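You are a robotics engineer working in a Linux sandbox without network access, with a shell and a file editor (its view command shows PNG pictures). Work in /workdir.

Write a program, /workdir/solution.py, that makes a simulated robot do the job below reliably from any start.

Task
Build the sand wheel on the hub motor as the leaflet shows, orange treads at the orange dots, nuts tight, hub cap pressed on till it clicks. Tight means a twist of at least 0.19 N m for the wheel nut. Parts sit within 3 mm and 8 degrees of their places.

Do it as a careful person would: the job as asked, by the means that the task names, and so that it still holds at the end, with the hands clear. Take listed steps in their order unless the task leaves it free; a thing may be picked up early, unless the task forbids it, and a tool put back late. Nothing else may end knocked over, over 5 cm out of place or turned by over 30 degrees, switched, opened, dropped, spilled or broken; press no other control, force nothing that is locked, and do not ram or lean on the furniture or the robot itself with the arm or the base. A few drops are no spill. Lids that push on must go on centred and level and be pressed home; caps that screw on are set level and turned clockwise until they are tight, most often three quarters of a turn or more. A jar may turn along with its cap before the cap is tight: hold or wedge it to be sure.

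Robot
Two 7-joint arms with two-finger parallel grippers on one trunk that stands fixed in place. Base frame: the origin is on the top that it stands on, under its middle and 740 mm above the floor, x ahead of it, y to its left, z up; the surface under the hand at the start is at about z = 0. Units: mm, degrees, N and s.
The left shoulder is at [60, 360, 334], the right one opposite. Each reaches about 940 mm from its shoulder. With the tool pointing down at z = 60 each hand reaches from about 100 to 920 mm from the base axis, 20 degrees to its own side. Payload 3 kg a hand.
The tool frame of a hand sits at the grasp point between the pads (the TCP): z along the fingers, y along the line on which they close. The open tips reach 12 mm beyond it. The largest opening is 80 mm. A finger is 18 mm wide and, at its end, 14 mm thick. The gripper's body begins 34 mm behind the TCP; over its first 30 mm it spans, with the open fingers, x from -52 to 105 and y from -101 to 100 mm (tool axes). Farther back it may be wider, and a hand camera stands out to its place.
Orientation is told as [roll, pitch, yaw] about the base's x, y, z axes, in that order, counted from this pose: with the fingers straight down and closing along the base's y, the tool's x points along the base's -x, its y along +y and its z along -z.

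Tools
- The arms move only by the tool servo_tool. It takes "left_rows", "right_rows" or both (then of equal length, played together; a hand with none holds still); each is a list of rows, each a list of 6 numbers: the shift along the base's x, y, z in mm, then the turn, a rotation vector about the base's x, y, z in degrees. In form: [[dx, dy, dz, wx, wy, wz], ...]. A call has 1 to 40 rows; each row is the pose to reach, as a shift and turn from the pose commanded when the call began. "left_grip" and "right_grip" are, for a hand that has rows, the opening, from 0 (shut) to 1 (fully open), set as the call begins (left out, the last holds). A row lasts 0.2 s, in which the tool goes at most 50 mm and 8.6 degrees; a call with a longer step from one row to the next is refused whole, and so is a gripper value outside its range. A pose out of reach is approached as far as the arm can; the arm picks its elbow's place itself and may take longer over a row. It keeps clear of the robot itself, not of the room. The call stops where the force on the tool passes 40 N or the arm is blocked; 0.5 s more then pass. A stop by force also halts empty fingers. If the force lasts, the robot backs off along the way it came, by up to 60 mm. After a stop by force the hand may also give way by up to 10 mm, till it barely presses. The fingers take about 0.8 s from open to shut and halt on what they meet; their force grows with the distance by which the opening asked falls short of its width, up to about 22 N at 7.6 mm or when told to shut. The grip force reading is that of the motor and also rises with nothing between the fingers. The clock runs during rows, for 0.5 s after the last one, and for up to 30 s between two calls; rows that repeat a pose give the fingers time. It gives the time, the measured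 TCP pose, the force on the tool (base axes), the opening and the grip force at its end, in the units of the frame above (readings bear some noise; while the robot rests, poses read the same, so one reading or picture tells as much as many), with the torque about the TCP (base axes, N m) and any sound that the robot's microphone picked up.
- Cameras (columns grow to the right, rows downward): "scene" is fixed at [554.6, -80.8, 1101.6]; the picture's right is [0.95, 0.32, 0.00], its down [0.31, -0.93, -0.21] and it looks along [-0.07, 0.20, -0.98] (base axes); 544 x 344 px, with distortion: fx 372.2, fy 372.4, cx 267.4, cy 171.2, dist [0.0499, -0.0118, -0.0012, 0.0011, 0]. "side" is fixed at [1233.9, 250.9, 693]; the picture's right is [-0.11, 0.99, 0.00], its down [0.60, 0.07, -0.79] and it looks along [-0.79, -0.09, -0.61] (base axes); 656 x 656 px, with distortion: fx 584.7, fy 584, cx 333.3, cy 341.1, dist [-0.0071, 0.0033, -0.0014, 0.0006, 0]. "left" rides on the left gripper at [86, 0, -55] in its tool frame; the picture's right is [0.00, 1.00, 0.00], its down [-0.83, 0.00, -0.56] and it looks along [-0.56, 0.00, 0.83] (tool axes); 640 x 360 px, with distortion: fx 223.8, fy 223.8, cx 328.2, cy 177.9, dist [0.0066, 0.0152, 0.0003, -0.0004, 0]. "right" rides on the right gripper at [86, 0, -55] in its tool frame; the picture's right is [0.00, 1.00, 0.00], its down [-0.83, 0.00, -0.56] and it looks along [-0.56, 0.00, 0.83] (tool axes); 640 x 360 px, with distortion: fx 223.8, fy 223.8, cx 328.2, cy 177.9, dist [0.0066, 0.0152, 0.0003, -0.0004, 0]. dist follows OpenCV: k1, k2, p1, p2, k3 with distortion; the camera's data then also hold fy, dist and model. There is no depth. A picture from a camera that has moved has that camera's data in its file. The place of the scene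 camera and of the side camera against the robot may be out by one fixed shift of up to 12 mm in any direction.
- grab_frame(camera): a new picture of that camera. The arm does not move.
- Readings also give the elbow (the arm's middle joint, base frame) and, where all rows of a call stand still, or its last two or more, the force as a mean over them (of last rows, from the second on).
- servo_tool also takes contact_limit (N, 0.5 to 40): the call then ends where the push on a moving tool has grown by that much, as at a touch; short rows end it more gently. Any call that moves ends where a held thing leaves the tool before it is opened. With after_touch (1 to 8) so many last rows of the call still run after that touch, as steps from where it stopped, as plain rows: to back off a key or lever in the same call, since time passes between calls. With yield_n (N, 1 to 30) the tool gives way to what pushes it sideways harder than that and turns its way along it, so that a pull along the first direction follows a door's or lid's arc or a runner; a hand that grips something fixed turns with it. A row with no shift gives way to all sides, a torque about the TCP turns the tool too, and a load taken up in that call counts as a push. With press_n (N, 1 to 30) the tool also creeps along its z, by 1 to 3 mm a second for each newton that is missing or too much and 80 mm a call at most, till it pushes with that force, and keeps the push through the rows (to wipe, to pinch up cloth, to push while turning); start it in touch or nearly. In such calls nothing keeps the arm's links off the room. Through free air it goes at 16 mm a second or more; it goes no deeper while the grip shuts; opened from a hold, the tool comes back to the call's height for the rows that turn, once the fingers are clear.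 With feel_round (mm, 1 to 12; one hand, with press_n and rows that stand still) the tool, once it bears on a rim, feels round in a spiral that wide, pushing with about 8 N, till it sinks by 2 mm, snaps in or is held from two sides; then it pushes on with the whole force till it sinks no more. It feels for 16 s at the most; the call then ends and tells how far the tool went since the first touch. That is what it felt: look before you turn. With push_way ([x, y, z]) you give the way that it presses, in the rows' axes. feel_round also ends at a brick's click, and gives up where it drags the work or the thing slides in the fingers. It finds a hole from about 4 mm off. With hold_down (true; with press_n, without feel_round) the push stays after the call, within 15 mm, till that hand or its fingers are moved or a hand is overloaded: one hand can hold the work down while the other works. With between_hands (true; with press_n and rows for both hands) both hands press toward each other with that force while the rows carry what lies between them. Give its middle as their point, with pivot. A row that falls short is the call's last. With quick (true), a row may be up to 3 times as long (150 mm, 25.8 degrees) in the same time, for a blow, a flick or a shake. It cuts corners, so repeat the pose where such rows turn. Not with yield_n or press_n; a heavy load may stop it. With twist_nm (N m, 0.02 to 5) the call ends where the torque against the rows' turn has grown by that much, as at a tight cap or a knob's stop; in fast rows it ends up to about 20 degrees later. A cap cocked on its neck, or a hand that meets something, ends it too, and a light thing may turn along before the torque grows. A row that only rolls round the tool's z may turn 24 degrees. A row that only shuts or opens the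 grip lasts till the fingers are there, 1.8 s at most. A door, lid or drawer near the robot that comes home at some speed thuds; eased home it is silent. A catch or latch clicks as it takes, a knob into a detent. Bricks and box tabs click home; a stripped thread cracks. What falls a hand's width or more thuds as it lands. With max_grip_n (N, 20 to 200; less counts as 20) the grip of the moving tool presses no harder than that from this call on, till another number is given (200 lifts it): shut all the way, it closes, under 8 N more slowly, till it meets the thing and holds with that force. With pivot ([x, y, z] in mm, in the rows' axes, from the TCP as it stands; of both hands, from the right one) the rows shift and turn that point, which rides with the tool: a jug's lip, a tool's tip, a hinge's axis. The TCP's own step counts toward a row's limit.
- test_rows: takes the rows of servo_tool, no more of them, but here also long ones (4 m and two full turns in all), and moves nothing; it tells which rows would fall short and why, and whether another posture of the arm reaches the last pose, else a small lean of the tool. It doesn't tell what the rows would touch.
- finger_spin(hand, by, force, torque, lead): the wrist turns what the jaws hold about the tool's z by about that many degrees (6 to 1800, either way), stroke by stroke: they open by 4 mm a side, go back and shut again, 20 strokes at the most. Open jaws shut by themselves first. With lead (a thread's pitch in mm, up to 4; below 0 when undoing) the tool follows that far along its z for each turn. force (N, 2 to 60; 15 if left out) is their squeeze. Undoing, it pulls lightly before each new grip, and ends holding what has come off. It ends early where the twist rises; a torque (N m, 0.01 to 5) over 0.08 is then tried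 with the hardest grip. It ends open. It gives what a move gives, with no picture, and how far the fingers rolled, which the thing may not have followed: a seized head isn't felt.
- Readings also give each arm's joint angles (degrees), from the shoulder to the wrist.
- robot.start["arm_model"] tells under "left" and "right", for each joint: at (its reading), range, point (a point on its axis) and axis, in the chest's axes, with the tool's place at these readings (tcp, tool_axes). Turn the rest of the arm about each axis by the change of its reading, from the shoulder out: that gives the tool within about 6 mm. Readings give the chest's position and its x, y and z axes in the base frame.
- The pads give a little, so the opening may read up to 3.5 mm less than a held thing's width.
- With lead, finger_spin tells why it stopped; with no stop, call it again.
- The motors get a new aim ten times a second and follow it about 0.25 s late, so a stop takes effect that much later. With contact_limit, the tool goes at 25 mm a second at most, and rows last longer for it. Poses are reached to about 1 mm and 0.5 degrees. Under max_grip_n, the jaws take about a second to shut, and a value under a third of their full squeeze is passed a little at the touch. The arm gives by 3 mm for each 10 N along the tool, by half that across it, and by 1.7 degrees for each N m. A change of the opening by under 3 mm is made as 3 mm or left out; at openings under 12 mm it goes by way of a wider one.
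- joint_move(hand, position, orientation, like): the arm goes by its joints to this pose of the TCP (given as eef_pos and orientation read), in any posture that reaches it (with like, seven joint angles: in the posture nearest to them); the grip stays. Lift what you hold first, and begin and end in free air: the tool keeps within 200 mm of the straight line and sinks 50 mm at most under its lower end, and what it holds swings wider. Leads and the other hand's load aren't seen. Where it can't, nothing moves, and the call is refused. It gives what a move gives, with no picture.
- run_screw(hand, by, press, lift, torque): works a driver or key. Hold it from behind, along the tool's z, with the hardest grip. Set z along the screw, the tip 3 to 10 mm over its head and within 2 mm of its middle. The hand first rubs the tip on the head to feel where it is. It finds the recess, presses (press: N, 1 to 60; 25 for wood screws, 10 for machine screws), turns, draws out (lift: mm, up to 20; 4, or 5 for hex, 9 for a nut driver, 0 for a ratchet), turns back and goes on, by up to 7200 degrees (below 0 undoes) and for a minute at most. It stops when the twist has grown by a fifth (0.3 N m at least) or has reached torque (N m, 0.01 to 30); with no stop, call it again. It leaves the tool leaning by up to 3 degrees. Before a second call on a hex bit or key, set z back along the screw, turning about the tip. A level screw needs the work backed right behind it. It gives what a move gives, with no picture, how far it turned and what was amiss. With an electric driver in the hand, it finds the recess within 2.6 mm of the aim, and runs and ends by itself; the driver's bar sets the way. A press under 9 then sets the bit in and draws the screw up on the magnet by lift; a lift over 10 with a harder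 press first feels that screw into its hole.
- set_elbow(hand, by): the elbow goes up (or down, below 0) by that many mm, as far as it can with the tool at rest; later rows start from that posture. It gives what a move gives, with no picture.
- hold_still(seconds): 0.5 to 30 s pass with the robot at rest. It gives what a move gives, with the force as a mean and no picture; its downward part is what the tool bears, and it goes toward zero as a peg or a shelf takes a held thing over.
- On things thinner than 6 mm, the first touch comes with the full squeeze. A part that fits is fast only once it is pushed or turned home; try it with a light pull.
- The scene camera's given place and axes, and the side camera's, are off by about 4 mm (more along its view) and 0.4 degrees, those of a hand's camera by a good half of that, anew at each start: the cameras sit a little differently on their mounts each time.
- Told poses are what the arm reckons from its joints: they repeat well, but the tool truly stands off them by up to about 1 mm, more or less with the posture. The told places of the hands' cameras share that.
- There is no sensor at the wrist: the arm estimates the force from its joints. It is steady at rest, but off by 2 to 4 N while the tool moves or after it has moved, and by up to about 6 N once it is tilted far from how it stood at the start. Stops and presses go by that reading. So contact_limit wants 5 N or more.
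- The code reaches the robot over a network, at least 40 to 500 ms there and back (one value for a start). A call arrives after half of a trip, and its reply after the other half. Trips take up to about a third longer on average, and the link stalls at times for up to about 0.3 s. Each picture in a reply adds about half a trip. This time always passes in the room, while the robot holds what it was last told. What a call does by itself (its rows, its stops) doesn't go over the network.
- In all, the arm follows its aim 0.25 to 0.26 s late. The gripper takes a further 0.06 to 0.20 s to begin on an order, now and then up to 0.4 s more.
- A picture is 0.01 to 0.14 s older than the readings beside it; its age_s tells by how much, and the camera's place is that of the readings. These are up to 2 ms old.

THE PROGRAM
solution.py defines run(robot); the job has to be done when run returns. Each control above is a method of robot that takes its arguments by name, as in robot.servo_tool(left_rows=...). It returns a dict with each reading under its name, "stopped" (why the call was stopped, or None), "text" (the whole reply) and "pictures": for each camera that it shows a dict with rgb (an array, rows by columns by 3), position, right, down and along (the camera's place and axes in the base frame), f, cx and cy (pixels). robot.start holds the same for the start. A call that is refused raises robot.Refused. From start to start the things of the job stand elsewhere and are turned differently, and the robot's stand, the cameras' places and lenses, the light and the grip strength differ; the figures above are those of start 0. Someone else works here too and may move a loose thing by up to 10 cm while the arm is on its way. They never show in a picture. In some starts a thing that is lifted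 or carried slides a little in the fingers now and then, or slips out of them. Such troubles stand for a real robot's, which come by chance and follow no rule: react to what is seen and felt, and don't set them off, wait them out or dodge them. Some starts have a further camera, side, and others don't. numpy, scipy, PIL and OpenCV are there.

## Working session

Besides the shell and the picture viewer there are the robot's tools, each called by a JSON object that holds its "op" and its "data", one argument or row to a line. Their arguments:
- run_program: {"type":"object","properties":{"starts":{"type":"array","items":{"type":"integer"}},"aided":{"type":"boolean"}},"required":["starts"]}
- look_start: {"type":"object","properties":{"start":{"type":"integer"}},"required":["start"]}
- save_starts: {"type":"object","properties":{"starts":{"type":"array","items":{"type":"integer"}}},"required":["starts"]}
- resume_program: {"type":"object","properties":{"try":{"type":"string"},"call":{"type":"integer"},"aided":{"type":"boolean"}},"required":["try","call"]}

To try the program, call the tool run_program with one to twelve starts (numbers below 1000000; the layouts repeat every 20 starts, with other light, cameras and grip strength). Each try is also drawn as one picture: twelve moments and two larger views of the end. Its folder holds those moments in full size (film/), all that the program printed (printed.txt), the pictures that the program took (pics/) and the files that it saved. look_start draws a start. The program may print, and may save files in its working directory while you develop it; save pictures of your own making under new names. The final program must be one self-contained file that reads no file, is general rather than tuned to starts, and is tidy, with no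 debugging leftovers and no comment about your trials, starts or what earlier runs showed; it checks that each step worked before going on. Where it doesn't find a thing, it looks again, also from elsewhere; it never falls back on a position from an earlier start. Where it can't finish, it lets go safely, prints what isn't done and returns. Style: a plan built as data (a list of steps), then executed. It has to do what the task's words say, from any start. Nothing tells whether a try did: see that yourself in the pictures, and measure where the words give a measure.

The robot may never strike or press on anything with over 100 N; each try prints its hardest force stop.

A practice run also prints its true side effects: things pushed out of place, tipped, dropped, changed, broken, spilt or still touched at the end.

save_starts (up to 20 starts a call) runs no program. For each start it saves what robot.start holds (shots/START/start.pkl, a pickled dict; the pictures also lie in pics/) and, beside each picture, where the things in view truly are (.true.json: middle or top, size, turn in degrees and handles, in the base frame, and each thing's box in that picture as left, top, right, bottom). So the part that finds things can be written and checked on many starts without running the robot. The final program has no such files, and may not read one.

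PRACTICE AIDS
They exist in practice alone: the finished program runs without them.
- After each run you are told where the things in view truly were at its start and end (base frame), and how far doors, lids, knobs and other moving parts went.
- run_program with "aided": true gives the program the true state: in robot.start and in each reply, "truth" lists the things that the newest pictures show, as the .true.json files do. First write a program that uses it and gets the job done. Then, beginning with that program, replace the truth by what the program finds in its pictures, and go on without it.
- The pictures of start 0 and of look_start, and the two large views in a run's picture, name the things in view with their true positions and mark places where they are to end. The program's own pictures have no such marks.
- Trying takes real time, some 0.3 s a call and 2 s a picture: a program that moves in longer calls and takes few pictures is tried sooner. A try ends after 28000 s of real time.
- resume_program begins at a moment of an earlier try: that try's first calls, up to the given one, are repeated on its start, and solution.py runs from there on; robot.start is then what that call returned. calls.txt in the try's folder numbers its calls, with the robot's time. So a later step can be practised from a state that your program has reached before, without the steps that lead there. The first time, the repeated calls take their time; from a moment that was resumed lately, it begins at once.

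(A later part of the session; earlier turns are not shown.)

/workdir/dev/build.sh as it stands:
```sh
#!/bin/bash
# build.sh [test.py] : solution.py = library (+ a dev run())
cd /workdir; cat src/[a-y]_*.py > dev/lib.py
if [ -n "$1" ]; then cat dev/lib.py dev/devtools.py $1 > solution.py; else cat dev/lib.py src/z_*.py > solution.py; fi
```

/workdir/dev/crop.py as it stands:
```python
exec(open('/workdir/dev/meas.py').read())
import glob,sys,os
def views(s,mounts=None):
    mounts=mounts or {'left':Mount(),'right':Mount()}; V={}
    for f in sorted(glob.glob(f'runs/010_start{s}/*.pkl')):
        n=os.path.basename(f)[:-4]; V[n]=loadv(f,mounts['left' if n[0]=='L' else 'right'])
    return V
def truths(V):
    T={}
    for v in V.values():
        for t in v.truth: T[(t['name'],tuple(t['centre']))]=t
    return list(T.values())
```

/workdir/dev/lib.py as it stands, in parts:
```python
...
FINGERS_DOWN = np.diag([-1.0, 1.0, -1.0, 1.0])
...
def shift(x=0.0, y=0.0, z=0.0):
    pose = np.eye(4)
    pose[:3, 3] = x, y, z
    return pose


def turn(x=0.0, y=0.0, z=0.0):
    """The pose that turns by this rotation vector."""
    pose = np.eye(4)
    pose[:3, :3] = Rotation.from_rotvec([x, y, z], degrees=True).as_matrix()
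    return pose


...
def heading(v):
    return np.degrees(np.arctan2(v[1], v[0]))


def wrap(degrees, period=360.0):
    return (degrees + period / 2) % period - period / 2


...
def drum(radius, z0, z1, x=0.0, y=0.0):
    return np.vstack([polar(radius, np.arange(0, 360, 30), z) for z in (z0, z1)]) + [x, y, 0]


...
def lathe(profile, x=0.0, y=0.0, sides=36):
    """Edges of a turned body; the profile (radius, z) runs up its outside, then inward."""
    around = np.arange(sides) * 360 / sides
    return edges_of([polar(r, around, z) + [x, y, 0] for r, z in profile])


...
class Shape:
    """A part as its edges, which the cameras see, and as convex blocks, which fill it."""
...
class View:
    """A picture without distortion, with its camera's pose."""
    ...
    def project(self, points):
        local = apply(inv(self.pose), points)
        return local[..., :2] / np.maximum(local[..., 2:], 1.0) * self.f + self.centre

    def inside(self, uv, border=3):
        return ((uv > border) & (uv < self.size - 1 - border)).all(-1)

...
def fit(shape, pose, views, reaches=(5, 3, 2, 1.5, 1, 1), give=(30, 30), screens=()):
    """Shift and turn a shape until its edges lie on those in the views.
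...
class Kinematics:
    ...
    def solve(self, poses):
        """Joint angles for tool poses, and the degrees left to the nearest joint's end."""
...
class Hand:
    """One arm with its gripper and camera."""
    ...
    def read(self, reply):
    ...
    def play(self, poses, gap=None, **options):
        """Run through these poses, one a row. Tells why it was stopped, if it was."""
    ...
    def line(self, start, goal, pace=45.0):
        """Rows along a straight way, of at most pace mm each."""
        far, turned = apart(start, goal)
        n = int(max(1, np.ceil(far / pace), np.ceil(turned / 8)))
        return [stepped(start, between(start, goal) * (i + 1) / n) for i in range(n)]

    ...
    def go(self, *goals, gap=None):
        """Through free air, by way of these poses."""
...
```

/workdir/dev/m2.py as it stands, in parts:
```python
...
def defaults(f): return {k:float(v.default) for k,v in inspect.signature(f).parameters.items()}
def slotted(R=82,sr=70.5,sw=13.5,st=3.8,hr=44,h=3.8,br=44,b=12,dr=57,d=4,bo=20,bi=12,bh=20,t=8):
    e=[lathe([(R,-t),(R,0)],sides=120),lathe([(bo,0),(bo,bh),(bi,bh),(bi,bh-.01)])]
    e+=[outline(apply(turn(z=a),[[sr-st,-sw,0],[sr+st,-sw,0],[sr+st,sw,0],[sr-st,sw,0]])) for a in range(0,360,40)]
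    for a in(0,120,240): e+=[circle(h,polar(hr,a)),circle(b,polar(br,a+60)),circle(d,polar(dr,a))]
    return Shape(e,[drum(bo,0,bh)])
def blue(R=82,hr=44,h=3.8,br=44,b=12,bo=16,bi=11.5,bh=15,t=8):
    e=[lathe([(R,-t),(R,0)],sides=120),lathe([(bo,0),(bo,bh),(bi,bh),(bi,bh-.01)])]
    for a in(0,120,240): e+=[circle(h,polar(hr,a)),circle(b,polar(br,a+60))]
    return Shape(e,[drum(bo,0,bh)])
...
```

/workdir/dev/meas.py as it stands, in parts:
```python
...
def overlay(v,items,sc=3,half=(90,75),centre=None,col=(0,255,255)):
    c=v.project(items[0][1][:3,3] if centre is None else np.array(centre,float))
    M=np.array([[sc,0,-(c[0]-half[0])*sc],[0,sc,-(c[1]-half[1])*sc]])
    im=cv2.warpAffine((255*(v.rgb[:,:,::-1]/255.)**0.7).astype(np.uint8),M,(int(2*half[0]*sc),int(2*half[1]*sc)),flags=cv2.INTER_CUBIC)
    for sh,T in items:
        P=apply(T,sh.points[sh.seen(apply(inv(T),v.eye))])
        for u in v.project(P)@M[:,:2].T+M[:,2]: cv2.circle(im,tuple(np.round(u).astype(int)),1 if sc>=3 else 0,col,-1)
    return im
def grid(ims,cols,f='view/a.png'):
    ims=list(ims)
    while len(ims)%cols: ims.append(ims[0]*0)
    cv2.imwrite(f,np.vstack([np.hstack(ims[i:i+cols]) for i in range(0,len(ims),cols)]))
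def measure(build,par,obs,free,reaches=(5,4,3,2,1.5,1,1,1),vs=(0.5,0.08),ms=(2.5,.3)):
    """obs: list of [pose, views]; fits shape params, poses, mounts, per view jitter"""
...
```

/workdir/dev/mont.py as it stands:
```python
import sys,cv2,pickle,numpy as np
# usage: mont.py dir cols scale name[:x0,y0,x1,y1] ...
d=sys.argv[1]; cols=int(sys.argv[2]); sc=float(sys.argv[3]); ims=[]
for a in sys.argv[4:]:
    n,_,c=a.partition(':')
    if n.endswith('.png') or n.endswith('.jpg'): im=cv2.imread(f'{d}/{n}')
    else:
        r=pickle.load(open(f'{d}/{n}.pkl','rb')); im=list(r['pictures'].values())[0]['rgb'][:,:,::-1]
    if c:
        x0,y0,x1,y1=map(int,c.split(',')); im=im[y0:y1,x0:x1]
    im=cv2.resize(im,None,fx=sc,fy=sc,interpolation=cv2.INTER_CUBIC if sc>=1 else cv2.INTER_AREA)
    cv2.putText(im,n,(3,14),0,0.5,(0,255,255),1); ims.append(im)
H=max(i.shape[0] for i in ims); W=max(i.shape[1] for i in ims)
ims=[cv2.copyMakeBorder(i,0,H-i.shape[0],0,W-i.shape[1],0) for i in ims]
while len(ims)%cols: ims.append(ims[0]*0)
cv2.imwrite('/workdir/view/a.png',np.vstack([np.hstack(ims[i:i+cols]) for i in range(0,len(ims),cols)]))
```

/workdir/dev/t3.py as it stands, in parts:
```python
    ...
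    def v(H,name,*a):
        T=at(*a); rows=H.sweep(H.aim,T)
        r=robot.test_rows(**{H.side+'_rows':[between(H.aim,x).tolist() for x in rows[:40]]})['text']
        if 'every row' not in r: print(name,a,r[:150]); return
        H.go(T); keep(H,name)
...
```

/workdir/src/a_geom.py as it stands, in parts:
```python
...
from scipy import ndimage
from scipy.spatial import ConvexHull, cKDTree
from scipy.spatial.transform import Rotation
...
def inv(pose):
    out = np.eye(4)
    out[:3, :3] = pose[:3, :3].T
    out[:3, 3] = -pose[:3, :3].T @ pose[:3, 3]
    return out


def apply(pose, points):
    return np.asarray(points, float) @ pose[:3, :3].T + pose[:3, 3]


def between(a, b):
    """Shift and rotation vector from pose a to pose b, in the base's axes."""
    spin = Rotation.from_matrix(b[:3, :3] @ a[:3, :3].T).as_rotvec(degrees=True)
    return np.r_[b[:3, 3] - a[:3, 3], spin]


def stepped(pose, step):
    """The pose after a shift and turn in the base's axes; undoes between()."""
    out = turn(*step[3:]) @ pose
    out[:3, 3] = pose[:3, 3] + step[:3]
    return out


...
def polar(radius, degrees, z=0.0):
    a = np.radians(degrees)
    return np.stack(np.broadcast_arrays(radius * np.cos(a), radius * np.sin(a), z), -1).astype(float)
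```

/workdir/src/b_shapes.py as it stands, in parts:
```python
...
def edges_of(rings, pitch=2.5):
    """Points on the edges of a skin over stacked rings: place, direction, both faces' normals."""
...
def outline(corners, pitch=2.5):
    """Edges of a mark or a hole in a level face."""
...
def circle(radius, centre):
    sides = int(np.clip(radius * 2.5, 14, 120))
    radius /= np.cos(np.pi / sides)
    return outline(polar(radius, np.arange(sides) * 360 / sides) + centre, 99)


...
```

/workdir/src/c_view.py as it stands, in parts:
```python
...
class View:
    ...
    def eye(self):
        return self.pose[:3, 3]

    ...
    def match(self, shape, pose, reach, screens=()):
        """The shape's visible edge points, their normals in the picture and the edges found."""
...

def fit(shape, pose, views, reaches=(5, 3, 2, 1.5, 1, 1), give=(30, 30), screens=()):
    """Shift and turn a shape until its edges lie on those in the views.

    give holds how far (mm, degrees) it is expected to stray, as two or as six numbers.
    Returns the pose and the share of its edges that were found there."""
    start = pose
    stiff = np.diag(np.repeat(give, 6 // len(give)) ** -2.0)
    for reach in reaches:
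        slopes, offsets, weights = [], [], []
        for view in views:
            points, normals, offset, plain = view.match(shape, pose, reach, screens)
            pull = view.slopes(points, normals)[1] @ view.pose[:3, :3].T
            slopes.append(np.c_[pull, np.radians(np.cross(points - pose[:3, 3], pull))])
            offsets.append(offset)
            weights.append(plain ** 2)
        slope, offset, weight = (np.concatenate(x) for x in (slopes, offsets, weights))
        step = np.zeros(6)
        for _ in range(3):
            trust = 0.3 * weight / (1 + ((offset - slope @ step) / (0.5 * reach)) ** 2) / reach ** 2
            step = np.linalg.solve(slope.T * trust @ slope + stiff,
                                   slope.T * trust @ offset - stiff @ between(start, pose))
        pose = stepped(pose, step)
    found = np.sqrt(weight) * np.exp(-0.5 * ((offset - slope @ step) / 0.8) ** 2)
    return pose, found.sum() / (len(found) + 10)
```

View /workdir/view/a.png

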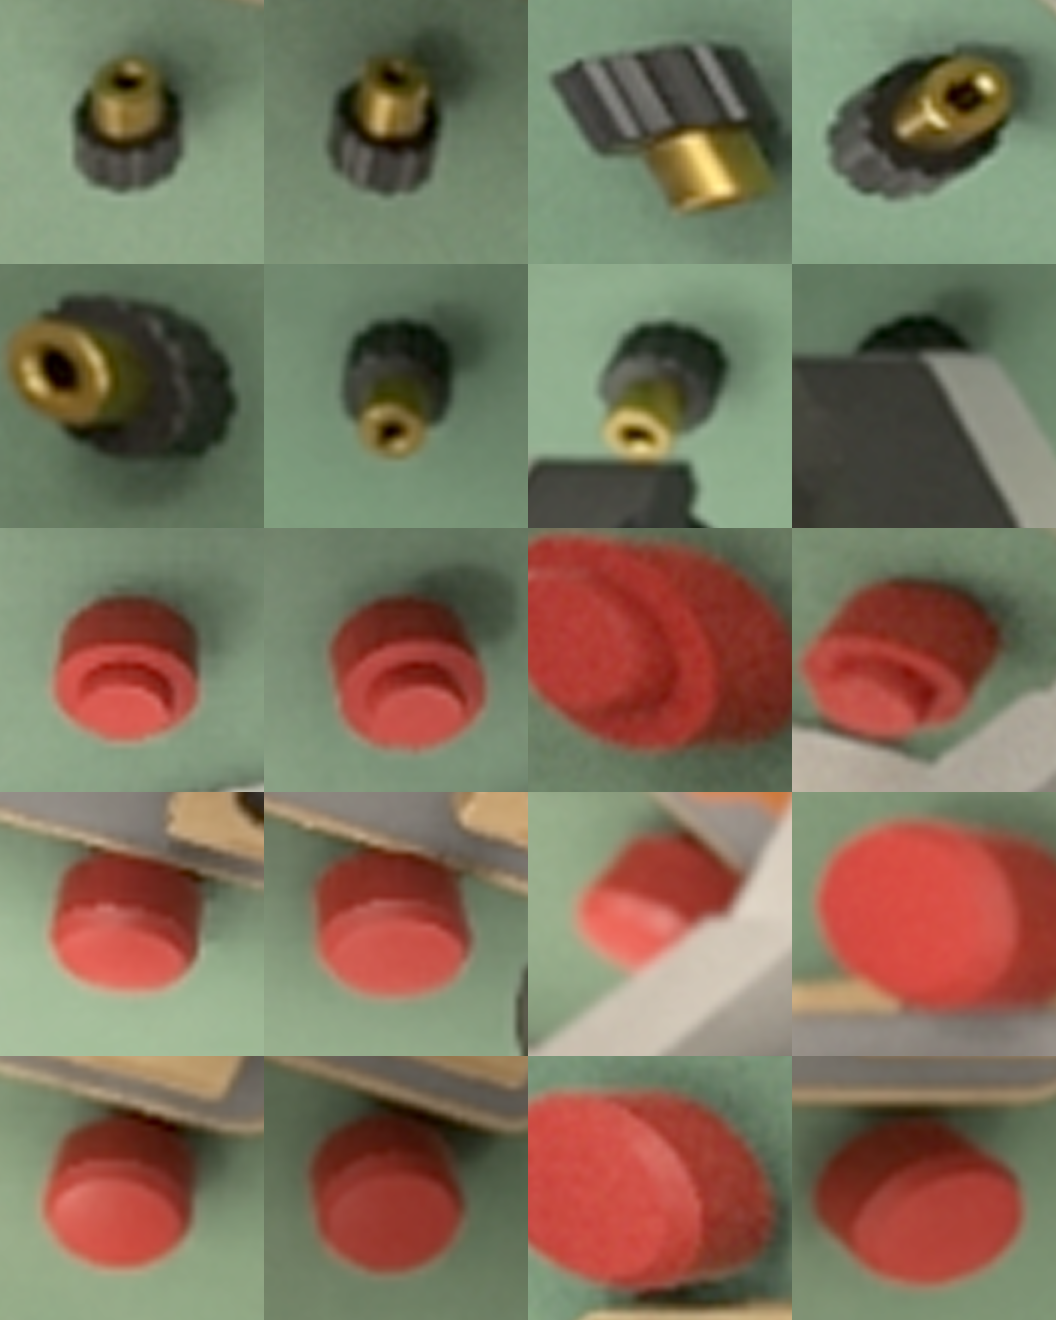

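```bash
cd /workdir && cat > dev/m3.py <<'E'
exec(open('/workdir/dev/crop.py').read())
exec(open('/workdir/dev/m2.py').read().split("if __name__")[0].split('\n',1)[1])
def nut(cr=7,cz=-1,kr=12.3,top=12,hole=3,bot=-12):
    return Shape([lathe([(hole,bot+.01),(hole,bot),(cr,bot),(cr,cz),(kr,cz),(kr,top),(hole,top),(hole,top-.01)],sides=24)],[drum(cr,bot,cz),drum(kr,cz,top)])
def cap(pr=11,pz=-6,R=16.4,ch=10,tr=15,top=12,bot=-12):
    return Shape([lathe([(pr,bot),(pr,pz),(R,pz),(R,ch),(tr,top)],sides=30)],[drum(pr,bot,pz),drum(R,pz,ch)])
SL=slotted(sr=71,sw=13.45,st=3.4,h=3.4,br=43,dr=57.7,bo=19.75,bi=12.5); BL=blue(h=3.4,br=43,bh=13,t=10)
def cal(s):
    V=views(s); T=truths(V)
    for name,sh,z,ns in(('slotted rim',SL,19,('Rc0','Rc1','Rc2','Rs0')),('outer rim',BL,21,('Lc0','Lc1','Lc2'))):
        t=[t for t in T if t['name']==name][0]; vs=[V[n] for n in ns if n in V]
        best=max((fit(sh,shift(*t['centre'][:2],z)@turn(z=t['yaw']+a),vs[:1],(8,5,3,2,1)) for a in range(0,120,10)),key=lambda x:x[1])
        obs=[[best[0],vs]]; measure(lambda:sh,{},obs,[],(8,5,3,2,1,1),vs=(.1,.02)); print(name,t['centre'],t['yaw'],obs[0][0][:3,3],heading(obs[0][0][:3,0]))
    return V,T
if __name__=='__main__':
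  N=[];C=[]
  for s in (19,13,3,16,8):
    V,T=cal(s)
    for t in T:
        if t['name'] not in('wheel nut','hub cap'): continue
        c=np.array(t['centre']); sh=nut() if t['name']=='wheel nut' else cap()
        vs=sorted([v for v in V.values() if v.inside(v.project(c),25)],key=lambda v:np.linalg.norm(v.eye-c))[:5]
        p,sc=max((fit(sh,shift(*c)@turn(z=a)@turn(x=t['tilt']),vs,(3,2,1,1),(1,5)) for a in range(0,360,20 if 5<t['tilt']<170 else 360)),key=lambda x:x[1])
        print(t['name'],c,t['tilt'],p[:3,3],p[:3,2],round(sc,2))
        (N if t['name']=='wheel nut' else C).append([p,vs])
  for f,O,fr in((nut,N,['cr','cz','kr','hole','top']),(cap,C,['pr','pz','R','ch','tr','top'])):
    p=measure(f,defaults(f),O,fr,(2,1.5,1,1,1),ms=(2.5,.3))
    ims=[overlay(v,[(f(**p),o[0])],6,(22,22)) for o in O[:3] for v in o[1][:4]]
    grid(ims,4,f'view/{f.__name__}.png')
E
python3 dev/m3.py 2>&1 | grep -v '^ \[\|^jitter'
```

```text
median res 0.17 {}
mounts [[ 0.52  1.59  0.98  0.09  0.15 -0.27]] 
slotted rim [712.0, -38.0, 25.0] -160.0 [711.96 -36.51  14.86] -129.8080027649622
median res 0.32 {}
mounts [[-0.12 -0.62 -0.36 -0.09  0.05  0.03]] 
outer rim [188.0, -38.0, 23.0] 165.0 [189.04 -38.25  19.38] -164.95856096940057
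wheel nut [275. 224.  12.] 0 [274.74 223.19  11.05] [ 0.01 -0.03  1.  ] 0.45
wheel nut [255. 152.  23.] 0 [255.04 151.08  21.86] [ 0.03 -0.02  1.  ] 0.49
wheel nut [183. 230.  13.] 90 [183.21 229.68  11.07] [-0.3   0.95  0.02] 0.49
hub cap [ 83. 235.  12.] 0 [ 82.89 234.03  11.27] [ 0.01 -0.02  1.  ] 0.3
median res 0.17 {}
mounts [[0.81 2.55 1.21 0.14 0.05 0.25]] 
slotted rim [712.0, -38.0, 25.0] -160.0 [711.11 -37.15  19.34] -129.97914798320383
median res 0.33 {}
mounts [[ 1.63  1.78  1.33 -0.02  0.14  0.06]] 
outer rim [188.0, -38.0, 23.0] 165.0 [189.55 -37.56  22.66] -164.98934954434793
wheel nut [315. 241.  12.] 0 [314.72 241.65  11.41] [0.01 0.01 1.  ] 0.59
wheel nut [245. 252.  12.] 180 [245.12 252.77  11.84] [-0.06 -0.02 -1.  ] 0.54
wheel nut [196. 188.  23.] 0 [195.28 188.16  23.21] [-0. -0.  1.] 0.55
hub cap [109. 227.  12.] 0 [108.73 226.77  11.59] [ 0.02 -0.    1.  ] 0.46
median res 0.87 {}
mounts [[ 0.21  1.53  1.05  0.58 -0.09  0.42]] 
slotted rim [712.0, -38.0, 25.0] -160.0 [712.53 -37.98  13.03] -130.50518338696452
median res 0.33 {}
mounts [[0.91 0.1  0.16 0.15 0.04 0.  ]] 
outer rim [188.0, -38.0, 23.0] 165.0 [189.06 -37.4   21.38] -165.41800351285696
wheel nut [302. 181.  23.] 0 [302.55 181.5   21.94] [0.06 0.03 1.  ] 0.34
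wheel nut [277. 128.  23.] 0 [278.56 127.4   23.34] [ 0.05 -0.03  1.  ] 0.37
wheel nut [218. 252.  12.] 0 [218.94 253.24  11.35] [0.03 0.03 1.  ] 0.44
hub cap [138. 247.  12.] 180 [138.54 248.2   12.34] [-0.03 -0.01 -1.  ] 0.35
median res 0.17 {}
mounts [[ 1.44 -0.68 -0.57  0.06  0.12 -0.4 ]] 
slotted rim [762.0, -38.0, 25.0] -160.0 [762.04 -38.16  18.23] -129.98359543076074
median res 0.31 {}
mounts [[-0.51  0.8   0.54  0.08  0.07  0.06]] 
outer rim [238.0, -38.0, 23.0] 165.0 [238.74 -37.63  24.7 ] -164.94257257754558
wheel nut [349. 163.  23.] 0 [348.89 162.54  22.98] [ 0.02 -0.01  1.  ] 0.49
wheel nut [318. 238.  12.] 0 [317.7  237.76  12.  ] [ 0.01 -0.    1.  ] 0.48
wheel nut [270. 223.  12.] 0 [269.88 222.75  11.72] [ 0.01 -0.01  1.  ] 0.58
hub cap [169. 212.  12.] 0 [168.88 211.56  11.54] [0.01 0.01 1.  ] 0.44
median res 0.17 {}
mounts [[ 0.73  0.08  0.09 -0.04  0.05 -0.19]] 
slotted rim [739.0, -32.0, 25.0] 179.0 [738.83 -31.88  18.08] -151.26471800707253
median res 0.33 {}
mounts [[-2.07 -1.5  -1.03 -0.06  0.11  0.13]] 
outer rim [199.0, -38.0, 23.0] -6.0 [199.52 -36.93  16.04] 24.201955562449896
wheel nut [312. 235.  12.] 0 [311.88 234.57  11.52] [ 0.01 -0.02  1.  ] 0.51
wheel nut [239. 159.  23.] 0 [238.9  158.55  22.58] [ 0.02 -0.01  1.  ] 0.48
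wheel nut [212. 206.  12.] 0 [211.86 205.54  11.36] [ 0.02 -0.    1.  ] 0.52
hub cap [147. 204.  14.] 13 [146.91 203.58  13.56] [0.11 0.19 0.98] 0.32
median res 0.27 {'cr': 7.39, 'cz': -1.13, 'kr': 12.6, 'top': 10.58, 'hole': 3.19, 'bot': -12.0}
mounts [[ 0.45 -0.77 -0.38 -0.07 -0.19 -0.04]
median res 0.17 {'pr': 13.23, 'pz': -9.14, 'R': 16.1, 'ch': 4.13, 'tr': 14.18, 'top': 7.4, 'bot': -12.0}
mounts [[ 0.06  0.36  0.11 -0.09 -0.03 -0.02]
```

```bash
cd /workdir && python3 -c "
import cv2,numpy as np
cv2.imwrite('view/a.png',np.vstack([cv2.imread('view/nut.png'),cv2.imread('view/cap.png')]))"
```

```text
(no output)
```

View /workdir/view/a.png

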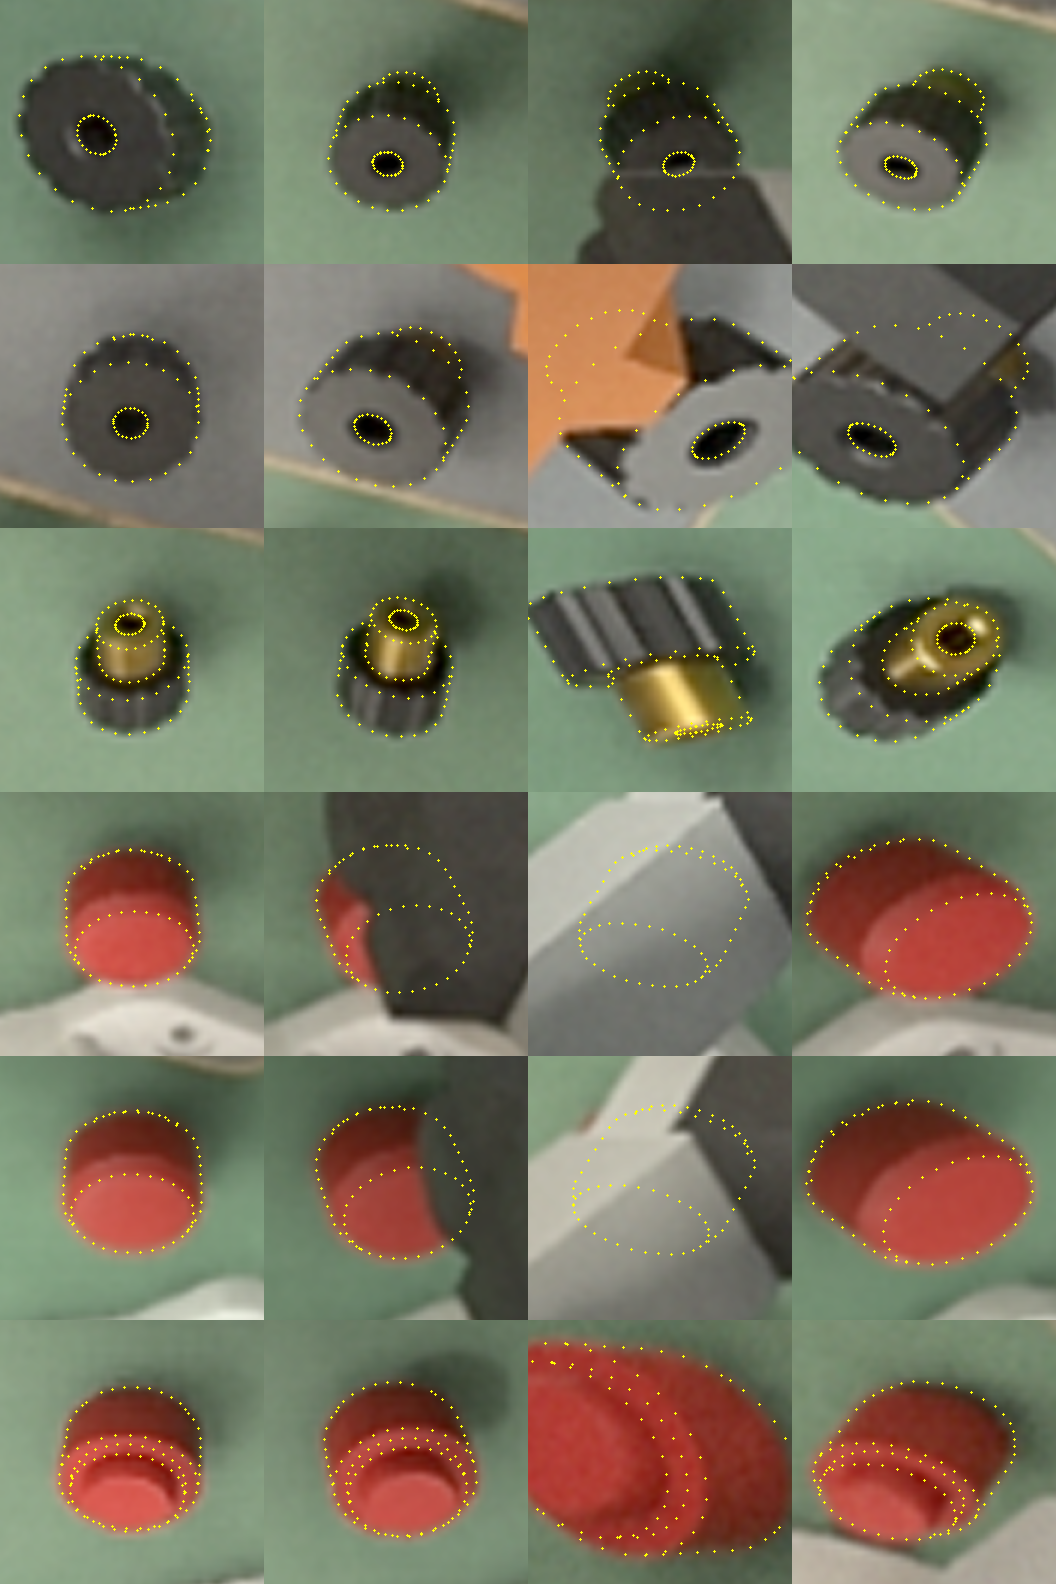

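```bash
cd /workdir && sed -i 's/def cap(pr=11,pz=-6,R=16.4,ch=10,tr=15,top=12,bot=-12)/def cap(pr=11,pz=-4.6,R=16.2,ch=8.8,tr=14.3,top=12,bot=-12)/; s/def nut(cr=7,cz=-1,kr=12.3,top=12,hole=3,bot=-12)/def nut(cr=7.4,cz=-0.3,kr=12.5,top=11.5,hole=3.2,bot=-11.5)/; s/for s in (19,13,3,16,8)/for s in (14,5,19,13,16,8)/' dev/m3.py && sed -i "s/\['pr','pz','R','ch','tr','top'\]/['pr','pz','R','ch','tr','bot']/; s/(2,1.5,1,1,1),ms/(1.5,1,1,1),ms/" dev/m3.py && python3 dev/m3.py 2>&1 | grep  "cap\|'cr\|'pr"
```

```text
hub cap [ 33. 172.  12.] 180 [ 32.77 171.79  12.37] [-0.02  0.01 -1.  ] 0.45
hub cap [ 43. 138.  12.] 180 [ 43.17 137.9   11.71] [-0.02 -0.01 -1.  ] 0.37
hub cap [ 83. 235.  12.] 0 [ 83.01 233.74  10.83] [ 0.02 -0.06  1.  ] 0.33
hub cap [109. 227.  12.] 0 [108.53 226.6   11.86] [-0.01 -0.01  1.  ] 0.55
hub cap [169. 212.  12.] 0 [169.08 211.39  11.38] [-0. -0.  1.] 0.5
hub cap [147. 204.  14.] 13 [147.46 202.95  12.77] [-0.04  0.21  0.98] 0.4
median res 0.26 {'cr': 7.38, 'cz': -0.69, 'kr': 12.6, 'top': 11.02, 'hole': 3.19, 'bot': -11.5}
median res 0.18 {'pr': 10.15, 'pz': -4.37, 'R': 16.13, 'ch': 8.55, 'tr': 14.08, 'top': 12.0, 'bot': -10.14}
```

View /workdir/view/cap.png

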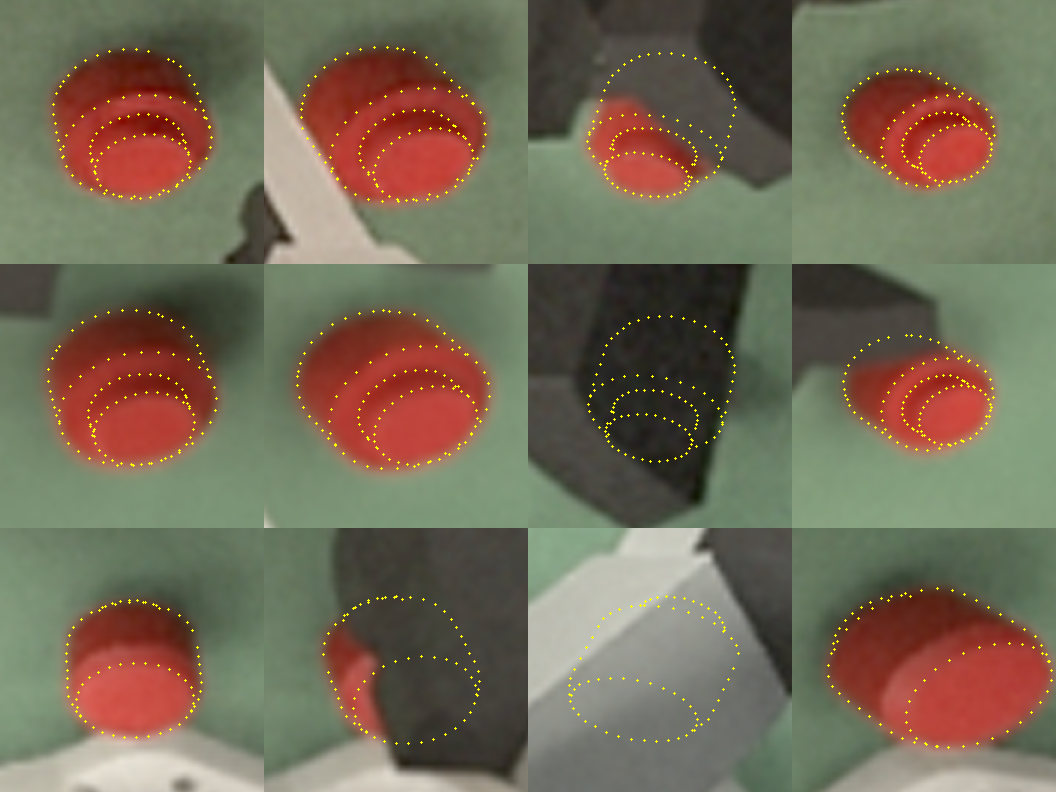

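```bash
cd /workdir
cat >> src/b_shapes.py <<'E'


# The kit's parts, each with z up as it sits in the wheel. A rim's origin is on its top face and
# its x axis runs through a stud hole; a tread's x axis points out of the wheel.

SLOT_RADIUS, STUD_RADIUS = 71.0, 44.0
TREAD_HALF, TAB_LENGTH = 24.8, 7.7
STUD_LENGTH = 76.0
STUDS = (0, 120, 240)


def tread_shape():
    arc = np.linspace(-19, 19, 7)
    ring = np.vstack([polar(80, arc), polar(64, arc[::-1])]) - [SLOT_RADIUS, 0, 0]
    body = [ring + [0, 0, z] for z in (-TREAD_HALF, TREAD_HALF)]
    tab = [np.array([[-3, -13, z], [3, -13, z], [3, 13, z], [-3, 13, z]])
           for z in (-TREAD_HALF - TAB_LENGTH, -TREAD_HALF)]
    vee = np.array([[15.2, 0], [-9.3, 23.8], [-15.3, 23.8], [9.5, 0], [-15.3, -23.8], [-9.3, -23.8]])
    foot = np.c_[np.sqrt(80 ** 2 - vee[:, 0] ** 2) - SLOT_RADIUS, vee]
    crest = np.c_[17.8 - 0.006 * vee[:, 0] ** 2, vee]
    blocks = [np.vstack([b[[i, i + 2, 11 - i, 13 - i]] for b in body]) for i in (0, 2, 4)]
    blocks += [np.vstack([crest[k], np.c_[[5] * 4, vee[k]]]) for k in ([0, 1, 2, 3], [3, 4, 5, 0])]
    return Shape([edges_of(body), edges_of(tab), edges_of([foot, crest])], blocks + [np.vstack(tab)])


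def rim_shape(plate, boss, bore, height, slots):
    edges = [lathe([(82, -plate), (82, 0)], sides=120),
             lathe([(boss, 0), (boss, height), (bore, height), (bore, height - 0.01)])]
    for a in STUDS:
        edges += [circle(3.4, polar(STUD_RADIUS, a)), circle(12, polar(43, a + 60))]
        edges += [circle(4, polar(57.7, a))] if slots else []
    slot = np.array([[-3.4, -13.4, 0], [3.4, -13.4, 0], [3.4, 13.4, 0], [-3.4, 13.4, 0]])
    edges += [outline(apply(turn(z=40 * i), slot + [SLOT_RADIUS, 0, 0])) for i in range(slots)]
    return Shape(edges, [drum(boss, 0, height), drum(82, -plate, -0.5)])


def motor_shape():
    """Its origin is on the flange that the slotted rim comes to lie on."""
    studs = polar(STUD_RADIUS, np.array(STUDS))[:, :2]
    edges = [lathe([(55, -6), (55, 0)], sides=90), lathe([(11, 0), (11, 6)])]
    edges += [lathe([(3, 0), (3, STUD_LENGTH - 3), (1.5, STUD_LENGTH)], *xy, sides=16) for xy in studs]
    return Shape(edges, [drum(55, -44, -0.5)] + [drum(3, 0, STUD_LENGTH, *xy) for xy in studs])


def turned_shape(profile, blocks):
    return Shape([lathe(profile, sides=30)], [drum(*block) for block in blocks])


TREAD, MOTOR = tread_shape(), motor_shape()
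SLOTTED_RIM, OUTER_RIM = rim_shape(8, 19.75, 12.5, 20, 9), rim_shape(10, 16, 11.5, 13, 0)
NUT = turned_shape([(3.2, -11.49), (3.2, -11.5), (7.4, -11.5), (7.4, -0.6), (12.6, -0.6),
                    (12.6, 11.2), (3.2, 11.2), (3.2, 11.19)], [(7.4, -11.5, -0.6), (12.6, -0.6, 11.2)])
CAP = turned_shape([(10.2, -10.6), (10.2, -4.4), (16.15, -4.4), (16.15, 8.6), (13.8, 12)],
                   [(10.2, -10.6, -4.4), (16.15, -4.4, 11)])
E
python3 - <<'E'
import re
s=open('/workdir/src/c_view.py').read()
i=s.index('def fit(')
s=s[:i]+'''def fit(shape, pose, views, reaches=(5, 3, 2, 1.5, 1, 1), give=(30, 30), screens=(), mount=None):
    """Shift and turn a shape until its edges lie on those in the views.

    give holds how far (mm, degrees) it is expected to stray, as two numbers or as a covariance.
    With mount, the seat of the views' camera is fitted along with it.
    Returns the pose and the share of its edges that were found there."""
    start = pose
    spread = np.diag(np.repeat(give, 3) ** 2.0) if np.ndim(give) == 1 else give
    stiff = np.linalg.inv(block_diag(spread, np.diag(np.repeat((2.5, 0.3) if mount else (1e-4, 1e-4), 3) ** 2)))
    for reach in reaches:
        slopes, offsets, weights = [], [], []
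        for view in views:
            points, normals, offset, plain = view.match(shape, pose, reach, screens)
            local, own = view.slopes(points, normals)
            pull = own @ view.pose[:3, :3].T
            slopes.append(np.c_[pull, np.radians(np.cross(points - pose[:3, 3], pull)),
                                -own, -np.radians(np.cross(local, own))])
            offsets.append(offset)
            weights.append(plain ** 2)
        slope, offset, weight = (np.concatenate(x) for x in (slopes, offsets, weights))
        strayed = np.r_[between(start, pose), between(np.eye(4), mount.error if mount else np.eye(4))]
        step = np.zeros(12)
        for _ in range(3):
            trust = 0.3 * weight / (1 + ((offset - slope @ step) / (0.5 * reach)) ** 2) / reach ** 2
            step = np.linalg.solve(slope.T * trust @ slope + stiff, slope.T * trust @ offset - stiff @ strayed)
        pose = stepped(pose, step[:6])
        if mount:
            mount.error = stepped(mount.error, step[6:])
    found = np.sqrt(weight) * np.exp(-0.5 * ((offset - slope @ step) / 0.8) ** 2)
    return pose, found.sum() / (len(found) + 10)
'''
open('/workdir/src/c_view.py','w').write(s)
s=open('/workdir/src/a_geom.py').read()
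s=s.replace("from scipy.spatial import ConvexHull","from scipy.linalg import block_diag\nfrom scipy.spatial import ConvexHull")
open('/workdir/src/a_geom.py','w').write(s)
E
ls runs/010_start1 runs/010_start1/pics | head -70; cat runs/010_start1/calls.txt | head; df -h /workdir | tail -1; cat runs/010_start1/pics/$(ls runs/010_start1/pics | grep json | head -1) | head -c 900
```

```text
runs/010_start1:
Lc0.pkl
Lc1.pkl
Lc2.pkl
Ls0.pkl
Ls1.pkl
Ls2.pkl
Ls3.pkl
R0.pkl
Rc0.pkl
Rc1.pkl
Rc2.pkl
Rs0.pkl
Rs1.pkl
Rs2.pkl
Rs3.pkl
Rs4.pkl
calls.txt
film
film.png
pics
printed.txt
solution.py

runs/010_start1/pics:
000_left.json
000_left.png
000_right.json
000_right.png
000_scene.json
000_scene.png
000_side.json
000_side.png
004_right.json
004_right.png
008_right.json
008_right.png
012_right.json
012_right.png
015_right.json
015_right.png
020_right.json
020_right.png
023_right.json
023_right.png
027_right.json
027_right.png
030_right.json
030_right.png
034_right.json
034_right.png
039_left.json
039_left.png
042_left.json
042_left.png
045_left.json
045_left.png
049_left.json
049_left.png
055_left.json
055_left.png
058_left.json
058_left.png
062_left.json
062_left.png
1 1.5 s servo_tool
2 1.7 s test_rows
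3 5.0 s servo_tool
4 5.2 s grab_frame
5 5.5 s test_rows
6 7.8 s servo_tool
7 8.0 s grab_frame
8 8.3 s test_rows
9 11.8 s servo_tool
10 11.9 s grab_frame
/dev/vda        252G  1.9G   80G   3% /
{"position": [422.2, 297.2, 347.4], "right": [0.0007, 1.0, -0.0004], "down": [0.8264, -0.0004, 0.5632], "along": [0.5632, -0.0007, -0.8264], "f": 223.8, "cx": 328.2, "cy": 177.9, "fy": 223.8, "dist": [0.0066, 0.0152, 0.0003, -0.0004, 0], "model": "radial", "age_s": 0.03}
```

```bash
cd /workdir && cat > dev/devtools.py <<'E'

import pickle, time, os
np.set_printoptions(precision=2,suppress=True,linewidth=170)
def keep(hand,name):
    r=hand.robot.grab_frame(camera=hand.side)
    pickle.dump(dict(pictures=r['pictures'],tool=hand.pose,gap=hand.gap,side=hand.side,truth=r.get('truth'),error=hand.mount.error),open(name+'.pkl','wb'))
    v=View(r['pictures'][hand.side],hand.mount,hand.pose,hand.gap); v.truth=r.get('truth'); return v
def at(x,y,z,yaw=0,pitch=0): return shift(x,y,z)@turn(z=yaw)@turn(y=pitch)@FINGERS_DOWN
def P(T): return f'{T[:3,3].round(2)} yaw {heading(T[:3,0]):.2f} lean {np.degrees(T[:2,2]).round(2)}'
class Count:
    def __init__(s,robot): s.r=robot; s.start=robot.start; s.n=0; s.Refused=robot.Refused
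    def __getattr__(s,k):
        def f(**a):
            s.n+=1; return getattr(s.r,k)(**a)
        return f
E
cat > dev/t4.py <<'E'
def run(robot):
    robot=Count(robot)
    L,R=Hand(robot,'left'),Hand(robot,'right')
    L.go(at(430,380,330))
    R.go(at(450,-30,300,90,20)); v0=keep(R,'R0')
    tr={t['name']:t for t in v0.truth}
    x,y,_=tr['slotted rim']['centre']; rim=shift(x,y,19)@turn(z=tr['slotted rim']['yaw']+30)
    vs=[]
    for i,a in enumerate([(x-10,y,130,120,0),(x,y+60,110,100,30),(x,y,130,10,0),(x,y,130,-80,0)]):
        R.go(at(*a)); vs.append(keep(R,f'Rc{i}'))
    rim,sc=fit(SLOTTED_RIM,rim,vs,(8,5,3,2,1,1),mount=R.mount); print('rim',P(rim),sc,between(np.eye(4),R.mount.error))
    mot=shift(*tr['hub motor']['centre'][:2],55)@turn(z=90); vs=[]
    R.go(at(x,y,220,0))
    for i,a in enumerate([(mot[0,3],mot[1,3],190,0,0),(mot[0,3],mot[1,3],190,90,0),(mot[0,3],mot[1,3]+50,190,90,30)]):
        R.go(at(*a)); vs.append(keep(R,f'Rm{i}'))
    mot,sc=fit(MOTOR,mot,vs); print('motor',P(mot),sc)
    # rim: studs at 90,210,330; hand look direction 0 -> stud at 90 lies on the hand's y; use 30 deg off
    rim=rim@turn(z=120*round(wrap(heading(mot[:3,0])-heading(rim[:3,0]))/120))
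    G=at(0,0,22,-60)
    R.go(shift(z=170)@rim@G,shift(z=50)@rim@G,gap=70)
    print(R.play(R.line(R.aim,rim@G,10)+[rim@G],contact_limit=10))
    R.play([R.aim]*6,gap=0); print('gap',R.gap,R.reply['right_finger_force'])
    R.go(shift(z=160)@R.aim)
    seat=mot@shift(z=8)
    R.go(shift(z=92)@seat@G); v=keep(R,'rimheld')
    now,sc=fit(SLOTTED_RIM,R.pose@inv(G),[v],(4,3,2,1,1),(2,2)); print('held',P(now),sc,R.force)
    G=inv(now)@R.pose; print(P(G))
    R.go(shift(z=80)@seat@G); keep(R,'rimhover')
    print(R.play(R.line(R.aim,shift(z=4)@seat@G,5),contact_limit=10),P(R.pose@inv(G)),R.force); keep(R,'rimdown')
    R.play([R.aim]*5,gap=50); print(R.reply['text'][-300:])
    R.go(shift(z=80)@R.aim); v=keep(R,'rimon'); now,sc=fit(SLOTTED_RIM,seat,[v]); print('on',P(now),sc)
    R.go(at(430,-300,380,30)); vs=[]
    x,y=mot[:2,3]
    for i,a in enumerate([(x,y,180,-200,0),(x,y,180,-100,0),(x,y-50,170,-90,30),(x,y,180,0,0)]):
        L.go(at(*a)); vs.append(keep(L,f'Lc{i}'))
    seatL,sc=fit(SLOTTED_RIM,seat,vs,(8,5,3,2,1,1),mount=L.mount); print('L rim',P(seatL),sc,between(np.eye(4),L.mount.error))
    print('calls',robot.n)
    pickle.dump(dict(L=L.mount.error,R=R.mount.error,seat=seatL,aimL=L.aim,aimR=R.aim,start={k:v for k,v in robot.start.items() if k!='pictures'}),open('state.pkl','wb'))
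E
dev/build.sh dev/t4.py
```

```text
(no output)
```

{"op": "run_program", "data": {
  "starts": [12],
  "aided": true
}}

```text
start 12: the program crashed; ended at 9 s after 6 calls; force stops 0; side effects: none; picture: runs/011_start12/film.png
truly, at the start (base frame, mm): slotted rim middle [778.0, -87.0, 25.0], turned -179.0 degrees; orange tread middle [687.0, 89.0, 41.0], turned 90.0 degrees; black tread middle [770.0, 89.0, 41.0], turned 90.0 degrees; black tread middle [604.0, 89.0, 41.0], turned 90.0 degrees; orange tread middle [607.0, 252.0, 29.0], turned 146.0 degrees; black tread middle [810.0, 155.0, 40.0], turned -3.0 degrees; black tread middle [637.0, 174.0, 40.0], turned 160.0 degrees; orange tread middle [213.0, 89.0, 41.0], turned 90.0 degrees; black tread middle [296.0, 89.0, 41.0], turned 90.0 degrees; black tread middle [130.0, 89.0, 41.0], turned 90.0 degrees; outer rim middle [188.0, -38.0, 23.0], turned 165.0 degrees; wheel nut middle [304.0, 161.0, 23.0], turned 118.0 degrees; wheel nut middle [270.0, 241.0, 12.0], turned 24.0 degrees; wheel nut middle [171.0, 235.0, 12.0], turned -100.0 degrees; hub cap middle [104.0, 214.0, 12.0], turned 50.0 degrees; wheel leaflet middle [426.0, -271.0, 133.0], turned -177.0 degrees
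truly, at the end (base frame, mm): slotted rim middle [778.0, -87.0, 25.0], turned -179.0 degrees; orange tread middle [687.0, 89.0, 41.0], turned 90.0 degrees; black tread middle [770.0, 89.0, 41.0], turned 90.0 degrees; black tread middle [604.0, 89.0, 41.0], turned 90.0 degrees; orange tread middle [607.0, 252.0, 29.0], turned 146.0 degrees; black tread middle [810.0, 155.0, 40.0], turned -3.0 degrees; black tread middle [637.0, 174.0, 40.0], turned 160.0 degrees; orange tread middle [213.0, 89.0, 41.0], turned 90.0 degrees; black tread middle [296.0, 89.0, 41.0], turned 90.0 degrees; black tread middle [130.0, 89.0, 41.0], turned 90.0 degrees; outer rim middle [188.0, -38.0, 23.0], turned 165.0 degrees; wheel nut middle [304.0, 161.0, 23.0], turned 118.0 degrees; wheel nut middle [270.0, 241.0, 12.0], turned 24.0 degrees; wheel nut middle [171.0, 235.0, 12.0], turned -100.0 degrees; hub cap middle [104.0, 214.0, 12.0], turned 50.0 degrees; duster middle [939.0, 106.0, 17.0], its own corners [[972.0, 78.0, 1.0], [849.0, 43.0, 4.0], [849.0, 72.0, 1.0], [983.0, 211.0, 2.0]], 33% lying open
Traceback (most recent call last):
  File "solution.py", line 538, in run
    R.go(at(*a)); vs.append(keep(R,f'Rc{i}'))
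    ~~~~^^^^^^^^
  File "solution.py", line 509, in go
    raise Trouble(f"the {self.side} hand did not get to {goals[-1][:3, 3].round()}: {stop}")
<run_path>.Trouble: the right hand did not get to [778. -27. 110.]: None
```

{"op": "run_program", "data": {
  "starts": [0],
  "aided": true
}}

```text
start 0: the program ran to its end; ended at 67 s after 40 calls; force stops 0; side effects: none; picture: runs/012_start0/film.png
truly, at the start (base frame, mm): slotted rim middle [712.0, -38.0, 25.0], turned -160.0 degrees; orange tread middle [687.0, 90.0, 41.0], turned 90.0 degrees; black tread middle [770.0, 90.0, 41.0], turned 90.0 degrees; black tread middle [604.0, 89.0, 41.0], turned 90.0 degrees; orange tread middle [528.0, 149.0, 40.0], turned -65.0 degrees; black tread middle [806.0, 165.0, 40.0], turned -171.0 degrees; black tread middle [668.0, 245.0, 29.0], turned 127.0 degrees; orange tread middle [213.0, 89.0, 41.0], turned 90.0 degrees; black tread middle [296.0, 89.0, 41.0], turned 90.0 degrees; black tread middle [130.0, 89.0, 41.0], turned 90.0 degrees; outer rim middle [188.0, -38.0, 23.0], turned 165.0 degrees; wheel nut middle [308.0, 241.0, 12.0], turned 136.0 degrees; wheel nut middle [257.0, 186.0, 23.0], turned -176.0 degrees; wheel nut middle [164.0, 154.0, 23.0], turned -145.0 degrees; hub cap middle [80.0, 209.0, 12.0], turned 163.0 degrees; hub motor middle [450.0, 10.0, 71.0], turned -180.0 degrees
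truly, at the end (base frame, mm): slotted rim middle [450.0, 10.0, 71.0], turned -180.0 degrees; orange tread middle [687.0, 90.0, 41.0], turned 90.0 degrees; black tread middle [770.0, 90.0, 41.0], turned 90.0 degrees; black tread middle [604.0, 89.0, 41.0], turned 90.0 degrees; orange tread middle [528.0, 149.0, 40.0], turned -65.0 degrees; black tread middle [806.0, 165.0, 40.0], turned -171.0 degrees; black tread middle [668.0, 245.0, 29.0], turned 127.0 degrees; orange tread middle [213.0, 89.0, 41.0], turned 90.0 degrees; black tread middle [296.0, 89.0, 41.0], turned 90.0 degrees; black tread middle [130.0, 89.0, 41.0], turned 90.0 degrees; outer rim middle [188.0, -38.0, 23.0], turned 165.0 degrees; wheel nut middle [308.0, 241.0, 12.0], turned 136.0 degrees; wheel nut middle [257.0, 186.0, 23.0], turned -176.0 degrees; wheel nut middle [164.0, 154.0, 23.0], turned -145.0 degrees; hub cap middle [80.0, 209.0, 12.0], turned 163.0 degrees; hub motor middle [450.0, 10.0, 71.0], turned -180.0 degrees
rim [711.85 -37.14  18.82] yaw -130.15 lean [ 0.11 -0.06] 0.7663128048436192 [ 0.39  0.89 -0.46 -0.09 -0.2   0.04]
motor [449.76  10.9   56.36] yaw 89.82 lean [-0.03 -0.24] 0.6571453827122973
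None
gap 39.4 21.9
held [449.5   10.69 156.28] yaw 89.88 lean [-0.15 -0.56] 0.5639080676504137 [-0.1  2.3 -2.7]
[-0.26 -0.26 22.53] yaw 119.92 lean [-0.25  0.21]
None [450.    10.69  68.68] yaw 89.98 lean [-0.15 -0.56] [-1.   0.9 -2.1]
ger_gap: 49.6
right_finger_force: 0.1
right_joint angles: [46.9, 22.0, -3.2, 129.4, 3.5, 28.9, 11.0]
right_elbow: [195.9, -221.1, 595.9]
right joints allow a turn about the tool's z of: [140.0, -260.0]
chest position: [-0.0, 0.0, 334.0]
chest axes: [[1.0, 0.0, 0.0], [0.0, 1.0, 0.0], [0.0, 0.0, 1.0]]
on [449.96  10.83  65.08] yaw 89.83 lean [ 0.09 -0.15] 0.6803946483469646
L rim [450.49  10.16  64.13] yaw 89.93 lean [0.07 0.  ] 0.6554437536246384 [ 0.05  1.02 -1.82  0.1  -0.08  0.03]
calls 40
```

```bash
cd /workdir && python3 dev/mont.py runs/012_start0 2 1 Rm2 rimheld rimdown rimon Lc1 Lc2; cat runs/012_start0/printed.txt | head -3
```

```text
rim [711.85 -37.14  18.82] yaw -130.15 lean [ 0.11 -0.06] 0.7663128048436192 [ 0.39  0.89 -0.46 -0.09 -0.2   0.04]
motor [449.76  10.9   56.36] yaw 89.82 lean [-0.03 -0.24] 0.6571453827122973
None
```

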